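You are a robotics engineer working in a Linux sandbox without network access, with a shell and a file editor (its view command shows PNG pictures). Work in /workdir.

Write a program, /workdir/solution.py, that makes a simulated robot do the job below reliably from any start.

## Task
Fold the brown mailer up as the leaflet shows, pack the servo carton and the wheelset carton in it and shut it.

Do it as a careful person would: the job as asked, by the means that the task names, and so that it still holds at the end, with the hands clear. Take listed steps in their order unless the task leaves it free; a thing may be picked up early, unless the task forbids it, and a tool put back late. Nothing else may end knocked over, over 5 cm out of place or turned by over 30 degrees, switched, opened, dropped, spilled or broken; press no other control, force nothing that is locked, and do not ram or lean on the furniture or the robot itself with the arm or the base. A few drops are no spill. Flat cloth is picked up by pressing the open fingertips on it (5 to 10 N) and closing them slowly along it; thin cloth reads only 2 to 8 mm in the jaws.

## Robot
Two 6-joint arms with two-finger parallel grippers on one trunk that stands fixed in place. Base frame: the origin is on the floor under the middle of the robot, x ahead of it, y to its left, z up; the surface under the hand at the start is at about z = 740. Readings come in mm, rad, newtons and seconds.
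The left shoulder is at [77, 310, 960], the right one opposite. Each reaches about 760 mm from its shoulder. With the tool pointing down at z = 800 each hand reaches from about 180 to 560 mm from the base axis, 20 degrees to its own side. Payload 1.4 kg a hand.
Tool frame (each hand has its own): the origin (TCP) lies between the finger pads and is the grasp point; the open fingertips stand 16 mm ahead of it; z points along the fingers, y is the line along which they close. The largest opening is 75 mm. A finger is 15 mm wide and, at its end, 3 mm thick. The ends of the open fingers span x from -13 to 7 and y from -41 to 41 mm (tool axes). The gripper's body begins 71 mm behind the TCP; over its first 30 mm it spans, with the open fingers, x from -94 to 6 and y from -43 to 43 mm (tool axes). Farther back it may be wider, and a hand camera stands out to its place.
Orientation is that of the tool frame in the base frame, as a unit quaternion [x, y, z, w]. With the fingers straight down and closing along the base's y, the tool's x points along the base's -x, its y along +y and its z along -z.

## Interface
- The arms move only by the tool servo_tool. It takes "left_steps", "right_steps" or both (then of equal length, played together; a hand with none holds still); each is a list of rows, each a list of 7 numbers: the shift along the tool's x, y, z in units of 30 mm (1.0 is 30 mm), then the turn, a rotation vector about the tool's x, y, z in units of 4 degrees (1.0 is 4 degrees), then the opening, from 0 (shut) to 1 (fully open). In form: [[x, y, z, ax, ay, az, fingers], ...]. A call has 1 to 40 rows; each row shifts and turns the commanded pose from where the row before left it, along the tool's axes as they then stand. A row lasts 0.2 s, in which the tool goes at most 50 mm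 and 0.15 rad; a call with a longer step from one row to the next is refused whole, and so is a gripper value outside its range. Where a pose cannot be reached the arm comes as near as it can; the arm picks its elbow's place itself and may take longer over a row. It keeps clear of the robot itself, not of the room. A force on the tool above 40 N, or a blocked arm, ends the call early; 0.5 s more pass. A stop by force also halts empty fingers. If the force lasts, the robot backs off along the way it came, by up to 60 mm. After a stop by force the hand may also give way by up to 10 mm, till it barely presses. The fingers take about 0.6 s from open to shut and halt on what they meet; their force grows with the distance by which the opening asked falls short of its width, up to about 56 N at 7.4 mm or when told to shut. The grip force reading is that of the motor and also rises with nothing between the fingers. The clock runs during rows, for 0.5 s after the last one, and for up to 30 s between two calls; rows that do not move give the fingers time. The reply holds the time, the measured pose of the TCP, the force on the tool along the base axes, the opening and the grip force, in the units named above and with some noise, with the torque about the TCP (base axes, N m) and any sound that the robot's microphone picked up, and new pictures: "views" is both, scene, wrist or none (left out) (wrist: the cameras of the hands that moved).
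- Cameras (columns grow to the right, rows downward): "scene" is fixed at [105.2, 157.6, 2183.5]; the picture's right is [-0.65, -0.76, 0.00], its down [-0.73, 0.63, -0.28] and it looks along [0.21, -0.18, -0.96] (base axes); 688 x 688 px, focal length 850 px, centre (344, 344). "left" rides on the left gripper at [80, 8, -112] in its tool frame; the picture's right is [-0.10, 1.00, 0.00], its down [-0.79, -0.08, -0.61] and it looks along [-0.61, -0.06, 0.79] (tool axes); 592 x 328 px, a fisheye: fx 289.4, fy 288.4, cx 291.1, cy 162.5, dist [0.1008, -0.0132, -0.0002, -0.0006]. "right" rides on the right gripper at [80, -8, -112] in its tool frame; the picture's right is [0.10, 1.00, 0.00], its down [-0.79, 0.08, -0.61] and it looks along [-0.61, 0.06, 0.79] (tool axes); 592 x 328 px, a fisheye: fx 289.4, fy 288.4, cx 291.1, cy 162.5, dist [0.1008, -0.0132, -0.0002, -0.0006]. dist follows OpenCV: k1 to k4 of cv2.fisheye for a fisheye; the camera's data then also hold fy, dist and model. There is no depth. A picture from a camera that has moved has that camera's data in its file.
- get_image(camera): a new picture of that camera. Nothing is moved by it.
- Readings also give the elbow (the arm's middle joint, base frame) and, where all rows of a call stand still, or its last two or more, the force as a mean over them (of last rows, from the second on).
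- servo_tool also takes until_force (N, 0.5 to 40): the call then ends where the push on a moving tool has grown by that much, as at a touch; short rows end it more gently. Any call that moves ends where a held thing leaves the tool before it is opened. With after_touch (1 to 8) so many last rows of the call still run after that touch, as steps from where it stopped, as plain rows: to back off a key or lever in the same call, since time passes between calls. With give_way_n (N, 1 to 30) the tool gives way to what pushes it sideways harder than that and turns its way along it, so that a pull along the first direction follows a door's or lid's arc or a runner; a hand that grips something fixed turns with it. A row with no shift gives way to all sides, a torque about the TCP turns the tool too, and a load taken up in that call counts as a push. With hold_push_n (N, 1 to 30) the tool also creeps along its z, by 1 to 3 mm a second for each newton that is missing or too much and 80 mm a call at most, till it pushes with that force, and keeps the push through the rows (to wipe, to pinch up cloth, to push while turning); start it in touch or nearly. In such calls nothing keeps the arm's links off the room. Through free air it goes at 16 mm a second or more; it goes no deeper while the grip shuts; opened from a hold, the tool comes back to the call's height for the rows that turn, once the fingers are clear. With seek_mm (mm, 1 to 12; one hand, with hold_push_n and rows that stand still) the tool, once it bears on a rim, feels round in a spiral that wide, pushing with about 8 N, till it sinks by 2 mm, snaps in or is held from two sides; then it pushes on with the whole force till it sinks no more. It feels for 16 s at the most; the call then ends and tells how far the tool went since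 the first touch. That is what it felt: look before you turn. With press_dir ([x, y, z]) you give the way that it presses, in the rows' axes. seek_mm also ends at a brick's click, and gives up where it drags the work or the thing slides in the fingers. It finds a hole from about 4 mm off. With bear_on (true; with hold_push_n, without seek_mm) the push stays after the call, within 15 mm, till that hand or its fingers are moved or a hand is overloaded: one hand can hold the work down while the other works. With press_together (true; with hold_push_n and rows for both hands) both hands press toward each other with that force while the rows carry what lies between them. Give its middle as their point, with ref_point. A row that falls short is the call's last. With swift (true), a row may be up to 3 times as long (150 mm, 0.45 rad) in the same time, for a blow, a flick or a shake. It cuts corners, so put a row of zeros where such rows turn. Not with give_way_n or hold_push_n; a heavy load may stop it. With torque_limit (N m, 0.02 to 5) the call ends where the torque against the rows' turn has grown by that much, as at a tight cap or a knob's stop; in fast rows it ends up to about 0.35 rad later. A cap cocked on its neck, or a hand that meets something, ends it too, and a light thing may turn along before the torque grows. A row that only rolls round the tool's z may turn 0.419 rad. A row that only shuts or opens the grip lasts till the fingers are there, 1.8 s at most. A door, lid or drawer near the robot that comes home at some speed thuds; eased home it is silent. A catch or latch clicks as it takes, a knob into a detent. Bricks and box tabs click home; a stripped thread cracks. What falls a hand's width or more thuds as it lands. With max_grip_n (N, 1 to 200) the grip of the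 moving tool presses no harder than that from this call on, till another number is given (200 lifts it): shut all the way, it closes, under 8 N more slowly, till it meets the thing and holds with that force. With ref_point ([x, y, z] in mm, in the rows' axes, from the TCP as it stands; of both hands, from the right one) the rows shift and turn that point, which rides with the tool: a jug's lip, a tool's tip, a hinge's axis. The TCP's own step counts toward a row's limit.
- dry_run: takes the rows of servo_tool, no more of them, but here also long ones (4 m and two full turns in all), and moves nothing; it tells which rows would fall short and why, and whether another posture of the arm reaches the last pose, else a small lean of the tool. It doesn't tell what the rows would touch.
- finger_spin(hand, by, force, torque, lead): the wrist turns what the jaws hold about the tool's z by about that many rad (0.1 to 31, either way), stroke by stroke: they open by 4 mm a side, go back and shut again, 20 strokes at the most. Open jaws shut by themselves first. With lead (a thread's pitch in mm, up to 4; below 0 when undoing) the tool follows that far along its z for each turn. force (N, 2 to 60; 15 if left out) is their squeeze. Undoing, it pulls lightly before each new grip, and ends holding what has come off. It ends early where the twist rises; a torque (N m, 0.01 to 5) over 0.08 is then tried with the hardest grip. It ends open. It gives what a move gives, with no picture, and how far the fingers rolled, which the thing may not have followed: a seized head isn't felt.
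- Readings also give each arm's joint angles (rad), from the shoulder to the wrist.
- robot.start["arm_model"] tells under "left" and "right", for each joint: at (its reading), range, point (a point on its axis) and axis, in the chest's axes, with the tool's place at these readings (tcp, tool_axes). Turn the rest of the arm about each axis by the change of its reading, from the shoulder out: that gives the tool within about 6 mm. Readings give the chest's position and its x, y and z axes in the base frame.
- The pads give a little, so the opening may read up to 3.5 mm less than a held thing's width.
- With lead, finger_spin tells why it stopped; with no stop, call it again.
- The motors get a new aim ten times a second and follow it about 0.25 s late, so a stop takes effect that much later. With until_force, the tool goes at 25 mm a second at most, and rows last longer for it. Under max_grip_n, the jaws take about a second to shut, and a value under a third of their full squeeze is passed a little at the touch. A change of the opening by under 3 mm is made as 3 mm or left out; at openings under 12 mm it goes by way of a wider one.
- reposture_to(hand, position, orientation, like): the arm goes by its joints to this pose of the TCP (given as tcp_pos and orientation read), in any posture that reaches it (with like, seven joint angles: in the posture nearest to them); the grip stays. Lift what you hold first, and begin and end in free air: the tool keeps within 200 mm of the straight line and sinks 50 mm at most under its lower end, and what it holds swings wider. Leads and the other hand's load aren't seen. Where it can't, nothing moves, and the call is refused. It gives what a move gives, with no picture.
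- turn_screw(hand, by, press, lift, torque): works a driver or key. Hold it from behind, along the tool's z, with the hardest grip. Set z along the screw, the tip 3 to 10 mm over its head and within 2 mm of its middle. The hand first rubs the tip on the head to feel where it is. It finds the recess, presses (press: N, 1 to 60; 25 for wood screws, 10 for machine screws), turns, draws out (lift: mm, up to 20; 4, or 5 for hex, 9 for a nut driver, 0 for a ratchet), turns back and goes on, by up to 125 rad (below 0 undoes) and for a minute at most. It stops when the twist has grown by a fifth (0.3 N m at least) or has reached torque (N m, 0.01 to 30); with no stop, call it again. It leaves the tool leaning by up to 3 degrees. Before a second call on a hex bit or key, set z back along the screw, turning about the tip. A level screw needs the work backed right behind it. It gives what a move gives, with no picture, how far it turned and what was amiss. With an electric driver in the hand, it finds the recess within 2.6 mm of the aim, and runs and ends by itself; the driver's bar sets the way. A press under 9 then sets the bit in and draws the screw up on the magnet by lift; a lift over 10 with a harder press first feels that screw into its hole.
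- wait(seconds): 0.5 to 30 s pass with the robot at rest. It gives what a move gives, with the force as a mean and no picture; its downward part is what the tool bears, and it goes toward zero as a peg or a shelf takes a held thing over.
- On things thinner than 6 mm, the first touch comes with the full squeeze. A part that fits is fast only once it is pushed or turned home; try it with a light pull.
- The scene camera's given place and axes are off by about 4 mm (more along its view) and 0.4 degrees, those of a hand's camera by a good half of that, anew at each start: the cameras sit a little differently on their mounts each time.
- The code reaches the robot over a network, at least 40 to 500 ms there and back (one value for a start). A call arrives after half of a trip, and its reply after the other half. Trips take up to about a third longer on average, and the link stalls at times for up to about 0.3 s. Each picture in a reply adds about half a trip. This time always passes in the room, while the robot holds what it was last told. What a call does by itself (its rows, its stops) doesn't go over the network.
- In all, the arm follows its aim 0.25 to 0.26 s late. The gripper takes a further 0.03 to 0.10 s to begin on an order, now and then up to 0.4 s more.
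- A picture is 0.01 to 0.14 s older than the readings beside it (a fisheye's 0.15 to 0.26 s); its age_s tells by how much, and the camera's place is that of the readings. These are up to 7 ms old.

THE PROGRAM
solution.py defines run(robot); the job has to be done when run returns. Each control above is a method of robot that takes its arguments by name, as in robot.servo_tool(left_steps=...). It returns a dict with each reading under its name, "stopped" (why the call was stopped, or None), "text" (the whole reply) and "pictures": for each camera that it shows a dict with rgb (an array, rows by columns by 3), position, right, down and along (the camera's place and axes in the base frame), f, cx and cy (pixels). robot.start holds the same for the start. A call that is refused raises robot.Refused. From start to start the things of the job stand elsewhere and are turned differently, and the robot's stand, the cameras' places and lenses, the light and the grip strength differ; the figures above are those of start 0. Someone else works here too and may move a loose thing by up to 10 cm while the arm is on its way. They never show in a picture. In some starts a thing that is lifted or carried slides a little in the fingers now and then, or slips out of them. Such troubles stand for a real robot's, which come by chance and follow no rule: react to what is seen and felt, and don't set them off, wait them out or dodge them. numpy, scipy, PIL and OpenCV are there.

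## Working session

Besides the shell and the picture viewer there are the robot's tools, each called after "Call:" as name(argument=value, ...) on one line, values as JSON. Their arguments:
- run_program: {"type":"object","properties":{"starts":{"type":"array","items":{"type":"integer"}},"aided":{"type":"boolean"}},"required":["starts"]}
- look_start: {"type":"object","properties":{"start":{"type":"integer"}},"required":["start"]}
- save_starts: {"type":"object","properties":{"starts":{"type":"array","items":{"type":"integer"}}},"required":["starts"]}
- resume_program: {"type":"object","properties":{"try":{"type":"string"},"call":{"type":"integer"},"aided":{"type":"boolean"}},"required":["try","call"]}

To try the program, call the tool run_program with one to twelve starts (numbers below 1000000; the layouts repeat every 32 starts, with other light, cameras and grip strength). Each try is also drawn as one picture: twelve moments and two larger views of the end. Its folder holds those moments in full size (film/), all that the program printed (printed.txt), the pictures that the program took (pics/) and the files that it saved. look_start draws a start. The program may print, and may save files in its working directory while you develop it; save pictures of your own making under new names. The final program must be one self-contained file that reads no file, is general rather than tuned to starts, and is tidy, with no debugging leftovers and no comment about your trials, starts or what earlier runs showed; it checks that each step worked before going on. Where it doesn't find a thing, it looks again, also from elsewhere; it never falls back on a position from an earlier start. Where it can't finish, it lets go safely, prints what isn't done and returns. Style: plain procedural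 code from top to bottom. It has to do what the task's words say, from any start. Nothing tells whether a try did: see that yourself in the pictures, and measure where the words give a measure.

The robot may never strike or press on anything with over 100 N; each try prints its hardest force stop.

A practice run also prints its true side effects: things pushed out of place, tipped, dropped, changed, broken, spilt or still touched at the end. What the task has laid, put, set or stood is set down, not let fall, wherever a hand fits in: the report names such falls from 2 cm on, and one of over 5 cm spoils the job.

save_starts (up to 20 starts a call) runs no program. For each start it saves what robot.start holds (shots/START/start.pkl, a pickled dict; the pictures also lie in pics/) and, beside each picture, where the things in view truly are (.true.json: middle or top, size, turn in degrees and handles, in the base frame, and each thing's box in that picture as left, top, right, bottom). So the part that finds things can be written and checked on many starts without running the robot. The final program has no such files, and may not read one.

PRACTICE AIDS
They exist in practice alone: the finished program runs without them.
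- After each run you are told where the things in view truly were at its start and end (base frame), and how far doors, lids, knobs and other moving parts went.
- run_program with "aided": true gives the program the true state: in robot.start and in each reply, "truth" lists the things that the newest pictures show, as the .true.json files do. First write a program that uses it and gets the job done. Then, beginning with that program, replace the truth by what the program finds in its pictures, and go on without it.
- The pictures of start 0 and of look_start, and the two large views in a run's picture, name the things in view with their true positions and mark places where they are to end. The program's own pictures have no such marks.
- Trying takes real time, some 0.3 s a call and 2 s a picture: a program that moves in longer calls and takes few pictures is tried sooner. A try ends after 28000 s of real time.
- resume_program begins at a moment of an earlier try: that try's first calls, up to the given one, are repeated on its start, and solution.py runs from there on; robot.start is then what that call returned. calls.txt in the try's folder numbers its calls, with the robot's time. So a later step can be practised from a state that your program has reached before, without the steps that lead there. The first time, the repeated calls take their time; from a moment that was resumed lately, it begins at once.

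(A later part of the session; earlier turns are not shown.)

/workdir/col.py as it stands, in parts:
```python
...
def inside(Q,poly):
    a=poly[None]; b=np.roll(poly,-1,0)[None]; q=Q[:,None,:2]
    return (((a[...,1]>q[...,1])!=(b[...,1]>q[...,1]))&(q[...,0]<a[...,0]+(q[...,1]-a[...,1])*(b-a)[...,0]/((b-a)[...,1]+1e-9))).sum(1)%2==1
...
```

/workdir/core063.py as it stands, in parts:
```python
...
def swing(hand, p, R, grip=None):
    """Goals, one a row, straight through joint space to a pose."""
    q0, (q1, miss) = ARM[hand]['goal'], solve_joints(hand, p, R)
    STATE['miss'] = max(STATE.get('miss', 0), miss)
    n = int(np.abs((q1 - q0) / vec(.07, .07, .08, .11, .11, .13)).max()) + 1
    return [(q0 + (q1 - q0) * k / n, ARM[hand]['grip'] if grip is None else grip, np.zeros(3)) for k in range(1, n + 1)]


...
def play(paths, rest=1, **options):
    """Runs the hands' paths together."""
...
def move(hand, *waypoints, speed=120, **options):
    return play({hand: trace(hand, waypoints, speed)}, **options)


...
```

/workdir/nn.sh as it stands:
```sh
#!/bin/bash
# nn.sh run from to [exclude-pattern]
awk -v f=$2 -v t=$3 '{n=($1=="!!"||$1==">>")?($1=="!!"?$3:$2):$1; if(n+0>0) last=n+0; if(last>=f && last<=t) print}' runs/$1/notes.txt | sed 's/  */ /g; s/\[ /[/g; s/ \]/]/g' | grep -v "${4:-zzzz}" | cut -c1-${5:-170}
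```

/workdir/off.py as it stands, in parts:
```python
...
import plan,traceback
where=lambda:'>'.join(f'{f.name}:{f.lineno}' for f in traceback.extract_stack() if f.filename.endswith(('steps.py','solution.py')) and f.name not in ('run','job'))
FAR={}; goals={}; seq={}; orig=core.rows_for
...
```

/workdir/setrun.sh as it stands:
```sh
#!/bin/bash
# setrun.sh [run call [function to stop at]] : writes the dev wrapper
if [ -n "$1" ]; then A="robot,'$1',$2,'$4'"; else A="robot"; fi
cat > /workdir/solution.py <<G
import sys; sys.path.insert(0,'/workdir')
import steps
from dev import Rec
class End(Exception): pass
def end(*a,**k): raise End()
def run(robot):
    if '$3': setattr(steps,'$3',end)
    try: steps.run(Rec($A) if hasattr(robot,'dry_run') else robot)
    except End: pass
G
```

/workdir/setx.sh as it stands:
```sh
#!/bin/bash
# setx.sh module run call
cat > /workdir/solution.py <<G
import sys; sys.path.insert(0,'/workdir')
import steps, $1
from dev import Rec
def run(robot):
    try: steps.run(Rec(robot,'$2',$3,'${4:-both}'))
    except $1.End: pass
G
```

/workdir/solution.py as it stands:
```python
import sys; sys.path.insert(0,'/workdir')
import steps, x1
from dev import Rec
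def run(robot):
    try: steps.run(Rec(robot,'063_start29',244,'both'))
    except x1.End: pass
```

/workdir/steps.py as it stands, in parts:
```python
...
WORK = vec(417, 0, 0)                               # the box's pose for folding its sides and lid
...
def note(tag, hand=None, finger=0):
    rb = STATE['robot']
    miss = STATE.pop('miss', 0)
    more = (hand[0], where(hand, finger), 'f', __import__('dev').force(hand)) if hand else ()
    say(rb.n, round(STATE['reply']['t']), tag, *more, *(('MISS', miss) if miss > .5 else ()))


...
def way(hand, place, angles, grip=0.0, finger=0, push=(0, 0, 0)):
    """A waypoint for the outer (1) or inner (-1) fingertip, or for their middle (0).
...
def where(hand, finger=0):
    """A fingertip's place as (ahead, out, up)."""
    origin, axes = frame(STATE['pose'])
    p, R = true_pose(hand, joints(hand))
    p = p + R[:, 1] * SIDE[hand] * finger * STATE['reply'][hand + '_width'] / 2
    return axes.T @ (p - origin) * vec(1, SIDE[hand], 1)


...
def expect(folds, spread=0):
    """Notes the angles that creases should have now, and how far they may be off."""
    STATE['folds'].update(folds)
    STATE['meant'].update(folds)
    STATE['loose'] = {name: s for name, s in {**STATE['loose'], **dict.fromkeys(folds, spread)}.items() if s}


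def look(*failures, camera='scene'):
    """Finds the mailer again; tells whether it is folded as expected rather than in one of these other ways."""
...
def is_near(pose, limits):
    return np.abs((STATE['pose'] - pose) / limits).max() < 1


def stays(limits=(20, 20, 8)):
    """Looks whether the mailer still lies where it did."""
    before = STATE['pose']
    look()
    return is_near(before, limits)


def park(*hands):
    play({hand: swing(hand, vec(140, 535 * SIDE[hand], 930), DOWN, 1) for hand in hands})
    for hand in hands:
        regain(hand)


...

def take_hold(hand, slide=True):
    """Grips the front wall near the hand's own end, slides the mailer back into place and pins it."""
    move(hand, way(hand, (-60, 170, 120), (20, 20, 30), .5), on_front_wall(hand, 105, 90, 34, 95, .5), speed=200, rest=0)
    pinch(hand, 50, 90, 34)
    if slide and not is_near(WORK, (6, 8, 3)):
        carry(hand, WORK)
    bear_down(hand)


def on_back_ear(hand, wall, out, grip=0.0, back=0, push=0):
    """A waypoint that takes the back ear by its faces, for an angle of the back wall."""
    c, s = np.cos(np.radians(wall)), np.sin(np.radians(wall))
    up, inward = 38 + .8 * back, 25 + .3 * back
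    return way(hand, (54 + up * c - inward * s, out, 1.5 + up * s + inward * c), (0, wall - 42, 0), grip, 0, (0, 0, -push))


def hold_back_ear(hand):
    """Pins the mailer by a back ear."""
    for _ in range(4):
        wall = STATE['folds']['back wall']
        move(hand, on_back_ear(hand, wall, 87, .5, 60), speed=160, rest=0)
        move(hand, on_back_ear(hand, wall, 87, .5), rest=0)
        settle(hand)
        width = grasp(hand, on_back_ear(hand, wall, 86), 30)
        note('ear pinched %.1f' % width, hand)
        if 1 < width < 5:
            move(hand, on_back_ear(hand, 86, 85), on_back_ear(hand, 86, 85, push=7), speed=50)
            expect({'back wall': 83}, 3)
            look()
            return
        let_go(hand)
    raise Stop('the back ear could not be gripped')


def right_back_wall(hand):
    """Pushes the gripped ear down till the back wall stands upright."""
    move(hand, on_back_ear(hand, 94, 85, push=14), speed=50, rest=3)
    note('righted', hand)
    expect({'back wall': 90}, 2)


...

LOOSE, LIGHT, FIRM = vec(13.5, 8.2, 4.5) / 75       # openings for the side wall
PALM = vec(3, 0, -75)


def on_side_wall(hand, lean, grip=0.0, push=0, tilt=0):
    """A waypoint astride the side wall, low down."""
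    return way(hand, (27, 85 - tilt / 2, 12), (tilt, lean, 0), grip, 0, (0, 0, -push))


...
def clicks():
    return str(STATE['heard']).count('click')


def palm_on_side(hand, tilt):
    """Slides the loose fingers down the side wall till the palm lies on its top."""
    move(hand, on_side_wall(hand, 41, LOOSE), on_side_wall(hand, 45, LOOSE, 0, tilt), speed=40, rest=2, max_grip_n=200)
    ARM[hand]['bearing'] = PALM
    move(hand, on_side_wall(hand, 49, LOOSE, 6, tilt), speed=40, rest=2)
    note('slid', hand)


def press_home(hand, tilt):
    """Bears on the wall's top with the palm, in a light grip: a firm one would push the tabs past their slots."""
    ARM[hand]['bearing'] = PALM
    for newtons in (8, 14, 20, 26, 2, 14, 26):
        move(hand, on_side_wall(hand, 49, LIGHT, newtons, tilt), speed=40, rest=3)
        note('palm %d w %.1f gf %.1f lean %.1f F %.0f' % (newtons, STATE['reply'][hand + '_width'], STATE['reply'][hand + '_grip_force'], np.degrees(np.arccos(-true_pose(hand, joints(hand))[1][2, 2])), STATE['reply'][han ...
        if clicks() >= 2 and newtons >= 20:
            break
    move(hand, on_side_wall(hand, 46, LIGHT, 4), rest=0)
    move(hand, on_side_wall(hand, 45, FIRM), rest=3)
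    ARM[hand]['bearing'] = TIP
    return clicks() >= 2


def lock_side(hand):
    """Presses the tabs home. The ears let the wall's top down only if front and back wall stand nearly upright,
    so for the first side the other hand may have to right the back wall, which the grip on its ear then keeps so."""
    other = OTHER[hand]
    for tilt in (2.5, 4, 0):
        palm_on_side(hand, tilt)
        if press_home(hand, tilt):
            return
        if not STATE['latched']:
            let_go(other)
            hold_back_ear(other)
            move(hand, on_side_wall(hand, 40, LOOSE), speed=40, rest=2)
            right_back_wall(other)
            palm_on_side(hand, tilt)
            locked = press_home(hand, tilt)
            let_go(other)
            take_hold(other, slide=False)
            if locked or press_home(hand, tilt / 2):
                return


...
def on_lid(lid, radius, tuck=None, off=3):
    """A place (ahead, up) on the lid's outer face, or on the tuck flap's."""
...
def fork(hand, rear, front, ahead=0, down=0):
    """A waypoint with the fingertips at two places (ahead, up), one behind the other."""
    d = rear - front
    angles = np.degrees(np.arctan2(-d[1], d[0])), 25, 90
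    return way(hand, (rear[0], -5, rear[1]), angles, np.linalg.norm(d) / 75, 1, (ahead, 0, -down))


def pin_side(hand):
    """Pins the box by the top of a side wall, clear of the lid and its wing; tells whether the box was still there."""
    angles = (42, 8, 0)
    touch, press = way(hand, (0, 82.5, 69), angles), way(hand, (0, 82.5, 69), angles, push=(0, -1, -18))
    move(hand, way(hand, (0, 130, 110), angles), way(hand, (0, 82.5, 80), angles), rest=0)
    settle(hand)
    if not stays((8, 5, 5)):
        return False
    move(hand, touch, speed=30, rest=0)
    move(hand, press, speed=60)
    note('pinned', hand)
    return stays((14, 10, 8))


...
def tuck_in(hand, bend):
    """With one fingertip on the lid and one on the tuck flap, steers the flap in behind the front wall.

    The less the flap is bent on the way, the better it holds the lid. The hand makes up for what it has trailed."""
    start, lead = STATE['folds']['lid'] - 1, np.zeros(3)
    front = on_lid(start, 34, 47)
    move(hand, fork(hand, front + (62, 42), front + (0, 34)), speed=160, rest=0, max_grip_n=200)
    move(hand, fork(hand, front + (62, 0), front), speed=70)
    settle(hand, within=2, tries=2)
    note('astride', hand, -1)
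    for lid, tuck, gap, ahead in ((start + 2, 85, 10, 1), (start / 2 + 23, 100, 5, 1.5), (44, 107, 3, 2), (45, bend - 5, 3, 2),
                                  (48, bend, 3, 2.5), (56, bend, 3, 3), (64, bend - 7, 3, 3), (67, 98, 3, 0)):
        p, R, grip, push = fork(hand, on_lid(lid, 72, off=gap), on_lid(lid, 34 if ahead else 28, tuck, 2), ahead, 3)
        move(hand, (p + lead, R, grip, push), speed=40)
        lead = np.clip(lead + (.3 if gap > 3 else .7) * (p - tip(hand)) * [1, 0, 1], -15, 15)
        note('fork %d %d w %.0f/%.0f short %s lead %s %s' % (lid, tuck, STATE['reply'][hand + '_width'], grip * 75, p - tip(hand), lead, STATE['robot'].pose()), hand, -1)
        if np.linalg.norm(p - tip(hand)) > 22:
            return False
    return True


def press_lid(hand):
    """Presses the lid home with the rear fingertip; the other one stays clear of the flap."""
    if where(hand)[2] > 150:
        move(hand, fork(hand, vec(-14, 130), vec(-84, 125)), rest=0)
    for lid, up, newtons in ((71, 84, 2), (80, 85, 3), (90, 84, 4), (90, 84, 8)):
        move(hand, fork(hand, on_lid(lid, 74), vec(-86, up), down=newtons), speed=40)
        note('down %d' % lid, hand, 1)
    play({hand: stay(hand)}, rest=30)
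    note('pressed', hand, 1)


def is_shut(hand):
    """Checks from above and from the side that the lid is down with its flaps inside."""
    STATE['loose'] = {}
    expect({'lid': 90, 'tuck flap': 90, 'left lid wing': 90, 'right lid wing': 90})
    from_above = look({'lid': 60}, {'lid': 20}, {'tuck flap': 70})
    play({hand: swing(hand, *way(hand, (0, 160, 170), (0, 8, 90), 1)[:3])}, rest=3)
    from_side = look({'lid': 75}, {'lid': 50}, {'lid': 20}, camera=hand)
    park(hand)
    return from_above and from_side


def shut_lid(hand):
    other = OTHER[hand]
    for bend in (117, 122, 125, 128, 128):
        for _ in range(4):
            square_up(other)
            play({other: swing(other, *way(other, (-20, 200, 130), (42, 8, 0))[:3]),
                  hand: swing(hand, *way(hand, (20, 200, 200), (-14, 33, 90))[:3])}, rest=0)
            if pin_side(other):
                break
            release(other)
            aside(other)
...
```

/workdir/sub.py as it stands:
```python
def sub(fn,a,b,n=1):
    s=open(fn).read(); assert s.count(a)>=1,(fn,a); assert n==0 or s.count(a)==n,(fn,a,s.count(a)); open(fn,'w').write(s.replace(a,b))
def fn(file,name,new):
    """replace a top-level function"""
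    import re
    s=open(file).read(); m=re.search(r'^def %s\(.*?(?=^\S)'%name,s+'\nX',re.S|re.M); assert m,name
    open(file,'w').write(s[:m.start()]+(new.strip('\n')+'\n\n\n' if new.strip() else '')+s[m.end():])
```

```bash
cd /workdir && cat > e4.py <<'E'
from sub import *
F='steps.py'
for n in ('on_back_ear','hold_back_ear','right_back_wall','palm_on_side','press_home'): fn(F,n,'')
sub(F,"LOOSE, LIGHT, FIRM = vec(13.5, 8.2, 4.5) / 75       # openings for the side wall\nPALM = vec(3, 0, -75)\n",
      "LOOSE = 13.5 / 75                                   # the opening that slides on the side wall\nPALM = vec(3, 0, -75)\n")
fn(F,'lock_side','''
def lock_side(hand):
    """Presses the tabs home with the palm on the wall's top.

    The fingers hold the tabs over their slots, lightly: in a firm grip the inner wall would not slide down."""
    for light in (9, 7, 11, 8, 13, 9):
        move(hand, on_side_wall(hand, 41, LOOSE), on_side_wall(hand, 45, LOOSE, 0, 2.5), speed=40, rest=2, max_grip_n=200)
        ARM[hand]['bearing'] = PALM
        for lean, grip, squeeze, push in ((49, LOOSE, 25, 6), (46, LOOSE, light, -1), (46, 0, light, -1), (49, 0, light, 12),
                                          (49, 0, light, 27), (49, LOOSE, 25, 27), (49, LOOSE, 25, 8), (46, 0, 25, 4)):
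            move(hand, on_side_wall(hand, lean, grip, push, 2.5), speed=40, rest=9 if push > 20 and not grip else 4, max_grip_n=squeeze)
            note('palm %d w %.1f gf %.1f F %.0f' % (push, STATE['reply'][hand + '_width'], STATE['reply'][hand + '_grip_force'], STATE['reply'][hand + '_contact_force'][2]), hand)
        ARM[hand]['bearing'] = TIP
        if clicks() >= 2:
            return
''')
sub(F,'''def take_hold(hand, slide=True):''','''def take_hold(hand):''')
sub(F,'''    if slide and not is_near(WORK''','''    if not is_near(WORK''')
sub(F,'''    touch, press = way(hand, (0, 82.5, 69), angles), way(hand, (0, 82.5, 69), angles, push=(0, -1, -18))
    move(hand, way(hand, (0, 130, 110), angles), way(hand, (0, 82.5, 80), angles), rest=0)''','''    touch, press = way(hand, (0, 81, 69), angles), way(hand, (0, 81, 69), angles, push=(0, -1.3, -18))
    move(hand, way(hand, (0, 130, 110), angles), way(hand, (0, 81, 80), angles), rest=0)''')
sub(F,"    return stays((14, 10, 8))","    return stays((14, 10, 8)) and where(hand)[2] > 52")
sub(F,'''    for lid, tuck, gap, ahead in ((start + 2, 85, 10, 1), (start / 2 + 23, 100, 5, 1.5), (44, 107, 3, 2), (45, bend - 5, 3, 2),
                                  (48, bend, 3, 2.5), (56, bend, 3, 3), (64, bend - 7, 3, 3), (67, 98, 3, 0)):
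        p, R, grip, push = fork(hand, on_lid(lid, 72, off=gap), on_lid(lid, 34 if ahead else 28, tuck, 2), ahead, 3)
''','''    for lid, tuck, gap, radius, ahead in ((start + 2, 85, 10, 34, 1), (start / 2 + 23, 100, 5, 34, 1.5), (44, 107, 3, 34, 2),
                                          (45, bend - 5, 3, 34, 2), (48, bend, 3, 34, 2.5), (56, bend, 3, 34, 3),
                                          (64, bend - 6, 3, 31, 2.5), (71, 103, 3, 22, 1), (77, 92, 3, 13, -.5)):
        p, R, grip, push = fork(hand, on_lid(lid, 72, off=gap), on_lid(lid, radius, tuck, 2), ahead, 3 + (lid > 70))
''')
sub(F,'''    for lid, up, newtons in ((71, 84, 2), (80, 85, 3), (90, 84, 4), (90, 84, 8)):
        move(hand, fork(hand, on_lid(lid, 74), vec(-86, up), down=newtons), speed=40)''','''    for lid, up, newtons in ((80, 82, 4), (90, 84, 4), (90, 84, 8)):
        move(hand, fork(hand, on_lid(lid, 74), vec(-86, up), -1, newtons), speed=40)''')
sub(F,"for bend in (117, 122, 125, 128, 128):","for bend in (119, 123, 126, 128, 128):")
fn(F,'is_shut','''
def is_shut(hand):
    """Checks from above and from the side that the lid is down with its flaps inside."""
    STATE['loose'] = {}
    expect({'lid': 90, 'tuck flap': 90, 'left lid wing': 90, 'right lid wing': 90})
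    if not look({'lid': 54, 'tuck flap': 60}, {'lid': 25, 'tuck flap': 65}):
        return False
    play({hand: swing(hand, *way(hand, (0, 160, 170), (0, 8, 90), 1)[:3])}, rest=3)
    shut = look({'lid': 75}, {'lid': 60}, camera=hand)
    park(hand)
    return shut
''')
E
python3 e4.py; python3 off.py 395,34,-73 - 417,0,0 | grep "REACH\|BODY\|GAP\|STOP\|Done\|Error\|^t \|tuck_in\|press_lid" | cut -c1-250
cat > x2.py <<'E'
import steps, steps063, importlib, types
from steps import *
class End(Exception): pass
# old code up to the resume point, new code after it
for n in ('lock_side','pin_side'):
    setattr(steps,n,getattr(steps063,n))
old=steps.is_shut
def is_shut(hand):
    note('shut? %s'%old(hand)); raise End()
steps.is_shut=is_shut
E
./setx.sh x2 063_start21 613
```

```text
Traceback (most recent call last):
  File "/workdir/off.py", line 57, in <module>
    solution.run(m)
    ~~~~~~~~~~~~^^^
  File "/workdir/solution.py", line 5, in run
    try: steps.run(Rec(robot,'063_start29',244,'both'))
         ~~~~~~~~~^^^^^^^^^^^^^^^^^^^^^^^^^^^^^^^^^^^^^
  File "/workdir/steps.py", line 992, in run
    fold_walls()
    ~~~~~~~~~~^^
  File "/workdir/steps.py", line 962, in fold_walls
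    fold_side(second)
    ~~~~~~~~~^^^^^^^^
  File "/workdir/steps.py", line 615, in fold_side
    lock_side(hand)
    ~~~~~~~~~^^^^^^
  File "/workdir/x1.py", line 13, in lock_side
    palm_on_side(hand,tilt); log(hand,'loose')
    ^^^^^^^^^^^^
NameError: name 'palm_on_side' is not defined
```

Call:
resume_program(try="063_start21", call=613, aided=true)

```text
start 21: the program ran to its end; ended at 1172 s after 24 calls; force stops 0; side effects: none; picture: runs/069_start21/film.png
truly, at the start (base frame, mm): brown mailer middle [475.0, -112.0, 741.0], turned 19.0 degrees; servo carton middle [486.0, 265.0, 750.0], turned 43.0 degrees; brown mailer inside top [473.0, -108.0, 743.0], turned 19.0 degrees; wheelset carton middle [519.0, -386.0, 749.0], turned -109.0 degrees; brown mailer left front ear middle [400.0, -228.0, 741.0], turned to -0.0 degrees (shut 90.0, open 0.0); brown mailer left wall top middle [327.0, -164.0, 741.0], turned to 0.0 degrees (shut 90.0, open 0.0); brown mailer left outer wall middle [360.0, -152.0, 741.0], turned to -0.0 degrees (shut 90.0, open 0.0); brown mailer left inner wall middle [293.0, -175.0, 741.0], turned to 0.0 degrees (shut 90.0, open 0.0); brown mailer front wall middle [503.0, -193.0, 741.0], turned to 0.0 degrees (shut 90.0, open 0.0); brown mailer left lid wing middle [323.0, 16.0, 741.0], turned to 0.0 degrees (shut 90.0, open 0.0); brown mailer tuck flap middle [391.0, 126.0, 741.0], turned to -0.0 degrees (shut 90.0, open 0.0); brown mailer left back ear middle [344.0, -68.0, 741.0], turned to 0.0 degrees (shut 90.0, open 0.0); brown mailer lid middle [418.0, 50.0, 741.0], turned to -0.0 degrees (shut 90.0, open 0.0); brown mailer back wall middle [446.0, -30.0, 741.0], turned to -0.0 degrees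 (shut 90.0, open 0.0); brown mailer right front ear middle [605.0, -156.0, 741.0], turned to -0.0 degrees (shut 90.0, open 0.0); brown mailer right lid wing middle [513.0, 83.0, 741.0], turned to 0.0 degrees (shut 90.0, open 0.0)
truly, at the end (base frame, mm): 
truly, parts that move: brown mailer left front ear turns from 90 (shut) to 0 (open) degrees: -0 at the start, -4.6 to 148.5 on the way, 89.5 at the end; brown mailer left wall top turns from 90 (shut) to 0 (open) degrees: 0 at the start, 0 to 81.3 on the way, 79.8 at the end; brown mailer left outer wall turns from 90 (shut) to 0 (open) degrees: -0 at the start, -0 to 90.4 on the way, 89.7 at the end; brown mailer left inner wall turns from 90 (shut) to 0 (open) degrees: 0 at the start, 0 to 118.3 on the way, 99.5 at the end; brown mailer front wall turns from 90 (shut) to 0 (open) degrees: 0 at the start, 0 to 137.1 on the way, 89.3 at the end; brown mailer left lid wing turns from 90 (shut) to 0 (open) degrees: 0 at the start, -0.7 to 160.8 on the way, 94.5 at the end; brown mailer tuck flap turns from 90 (shut) to 0 (open) degrees: -0 at the start, -0.1 to 111.2 on the way, 88.1 at the end; brown mailer left back ear turns from 90 (shut) to 0 (open) degrees: 0 at the start, -0.9 to 151.3 on the way, 89.5 at the end
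```

```bash
cd /workdir; grep -ac "cache" runs/069_start21/notes.txt; ./nn.sh 069_start21 613 700 "zzz" 200
```

```text
0
613 ~ L=22 BW=91
613 look [417.9 4.4 -1.9] err [-6.1 -2.6 0.1] cost -10505 wrong 0 [] l=25 | BW=90.9 FW=90.3 LBE=89.5 LIW=99.4 LLW=94.6 LOW=89.7 LWT=79.9 lid=22.1 RBE=89.5 RIW=98.7 RLW=92.8 RWT=80.6 TF=64.6
616 1116 astride r [-20.6 -5.7 176.4] f [-0.3 0.6 2.3]
617 ~ TF=85 L=29
617 1118 fork 26 85 w 59/58 short [-0.1 0.4 6.4] lead [-0. 0. 1.9] [424. 7. -2.] r [-25.3 -4.7 143.5] f [0.6 1.1 0.2]
618 ~ TF=92 L=40
618 1120 fork 35 100 w 47/48 short [4.4 6.7 5.] lead [1.3 0. 3.4] [424. 7. -2.] r [-35. 1.7 124.9] f [1.8 -0.6 -2.5]
619 ~ TF=98 L=48
619 1122 fork 44 107 w 44/44 short [2.9 7.7 3.] lead [3.3 0. 5.5] [424. 7. -2.] r [-39.7 2.7 110.5] f [2.3 -0.7 -2.6]
620 ~ TF=102
620 1123 fork 45 114 w 41/40 short [4.5 7.8 1.8] lead [6.4 0. 6.8] [424. 7. -2.] r [-38.7 2.8 108.2] f [2.4 -0.5 -2.]
621 ~ TF=108 L=51
621 1124 fork 48 119 w 38/38 short [2.8 8.3 1.1] lead [8.4 0. 7.5] [424. 7. -2.] r [-36. 3.5 103.3] f [3.2 -0.5 -2.]
622 ~ TF=111 L=60
622 1126 fork 56 119 w 38/38 short [1.7 8.5 3.1] lead [9.5 0. 9.7] [424. 7. -2.] r [-39.4 3.8 88.9] f [3.9 -0.6 -1.7]
623 ~ TF=109 L=64
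623 1127 fork 64 113 w 38/39 short [-0.6 8.2 -0.3] lead [9.1 0. 9.5] [424. 7. -2.] r [-42.6 3.5 82.7] f [2.9 -0.3 -1.3]
624 ~ TF=105 L=66
624 1128 fork 71 103 w 38/39 short [-5.1 4.9 -2.7] lead [5.6 0. 7.6] [428. 7. -2.] r [-43.7 -0.1 81.8] f [-0.1 0.6 -1.7]
625 ~ TF=102 L=74
625 1130 fork 77 92 w 38/38 short [-3.5 4.1 -1.3] lead [3.1 0. 6.7] [427. 7. -2.] r [-48.6 -0.9 79.] f [-1.4 0.3 -1.6]
626 ~ TF=97 L=82
626 1131 down 80 r [-20.7 1.2 74.5] f [-1.7 0.3 -0.]
627 ~ TF=88 L=91
627 1133 down 90 r [-21.7 1. 64.4] f [-1.1 0.1 -0.7]
628 1134 down 90 r [-21.8 1. 63.5] f [-1. -0.2 -5.4]
629 1141 pressed r [-21.4 0.7 64.] f [-1. -0.3 -5.6]
630 1145 shut r [-62.5 -3.1 143.2] f [-0.2 0. 0.4]
634 look [407.3 4.4 -1.9] err [-7.7 -1.6 0.1] cost -26917 wrong 0 [337, 713] | 
636 look [408.1 1.9 -1.3] err [-6.9 -4.1 0.7] cost -37422 wrong 277 [23, 121] | BW=91.0 FW=89.3 LIW=99.5 LOW=89.7 LWT=79.8 lid=91.5 RIW=98.7 RLW=92.7 ROW=89.6 RWT=80.6
637 1172 shut? True
```

```bash
cd /workdir && ./setrun.sh && python3 off.py 395,34,-73 - 417,0,0 | grep "REACH\|BODY\|GAP\|STOP\|Done\|Error\|^t \|tuck_in\|press_lid" | cut -c1-250
```

```text
Done: the mailer is folded, packed and shut.
388 HIT shut_lid:931>tuck_in:885 r.fin:TF0@2/5 r.fin:lid0@4/5
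389 HIT shut_lid:931>tuck_in:885 r.fin:lid0@0/4 r.fin:TF0@0/4
390 HIT shut_lid:931>tuck_in:885 r.fin:lid0@0/2 r.fin:TF0@0/2
391 HIT shut_lid:931>tuck_in:885 r.fin:TF0@0/2
392 HIT shut_lid:931>tuck_in:885 r.fin:TF0@0/3
393 HIT shut_lid:931>tuck_in:885 r.fin:TF0@0/2 r.body:TF5@0/2
394 HIT shut_lid:931>tuck_in:885 r.fin:TF0@0/3 r.body:TF1@2/3
395 HIT shut_lid:931>tuck_in:885 r.fin:TF0@0/3 r.body:TF0@0/3
396 HIT shut_lid:932>press_lid:898 r.fin:TF0@0/4 r.body:TF0@0/4
397 HIT shut_lid:932>press_lid:898 r.fin:TF0@0/4 r.body:TF0@0/4 r.fin:lid0@1/4 r.body:lid0@3/4
398 HIT shut_lid:932>press_lid:898 r.fin:lid0@0/3 r.fin:TF0@0/3 r.body:lid0@0/3 r.body:TF0@0/3
399 HIT shut_lid:932>press_lid:900 r.fin:lid0@0/1 r.fin:TF0@0/1 r.body:lid0@0/1 r.body:TF0@0/1
t 888.7999999999997
```

```bash
cd /workdir && ls && wc -l core.py sight.py steps.py dev.py solution.py && cat solution.py && cat setrun.sh
```

```text
__pycache__
an.py
cal0.pkl
cal0.py
cal1.py
caps.npy
col.py
core.py
core040.py
core049.py
core052.py
core056.py
core057.py
core063.py
core_v1.py
dev.py
dist.py
e1.py
e2.py
e3.py
e4.py
ed.py
ed2.py
ed3.py
ed4.py
ed5.py
ed6.py
exp.py
fing.py
fitc.py
fits.py
fr.py
geo0.py
ik1.py
k2.py
kin.py
mock.py
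nn.sh
nt.sh
off.py
pics
plan.py
poses.npy
replay.py
runs
selfc.py
setrun.sh
setx.sh
sheet.py
shots
sight.py
sight042.py
sight057.py
sight063.py
sight_v1.py
sol028.py
sol030.py
sol032.py
sol033.py
sol034.py
solution.py
spheres.npy
start0
steps.py
steps028.py
steps036.py
steps037.py
steps040.py
steps041.py
steps042.py
steps047.py
steps049.py
steps052.py
steps056.py
steps057.py
steps063.py
steps_v1.py
stiff.py
sub.py
sv.py
sv2.py
t.py
t1.py
t2.py
t3.py
tab.py
tab2.py
tc.py
tc2.py
tone.py
top.py
top2.py
tops.py
tt.py
v
vis0.py
vl.py
vm.py
x1.py
x2.py
  478 core.py
  171 sight.py
 1003 steps.py
   70 dev.py
    9 solution.py
 1731 total
import sys; sys.path.insert(0,'/workdir')
import steps
from dev import Rec
class End(Exception): pass
def end(*a,**k): raise End()
def run(robot):
    if '': setattr(steps,'',end)
    try: steps.run(Rec(robot) if hasattr(robot,'dry_run') else robot)
    except End: pass
#!/bin/bash
# setrun.sh [run call [function to stop at]] : writes the dev wrapper
if [ -n "$1" ]; then A="robot,'$1',$2,'$4'"; else A="robot"; fi
cat > /workdir/solution.py <<G
import sys; sys.path.insert(0,'/workdir')
import steps
from dev import Rec
class End(Exception): pass
def end(*a,**k): raise End()
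def run(robot):
    if '$3': setattr(steps,'$3',end)
    try: steps.run(Rec($A) if hasattr(robot,'dry_run') else robot)
    except End: pass
G
```

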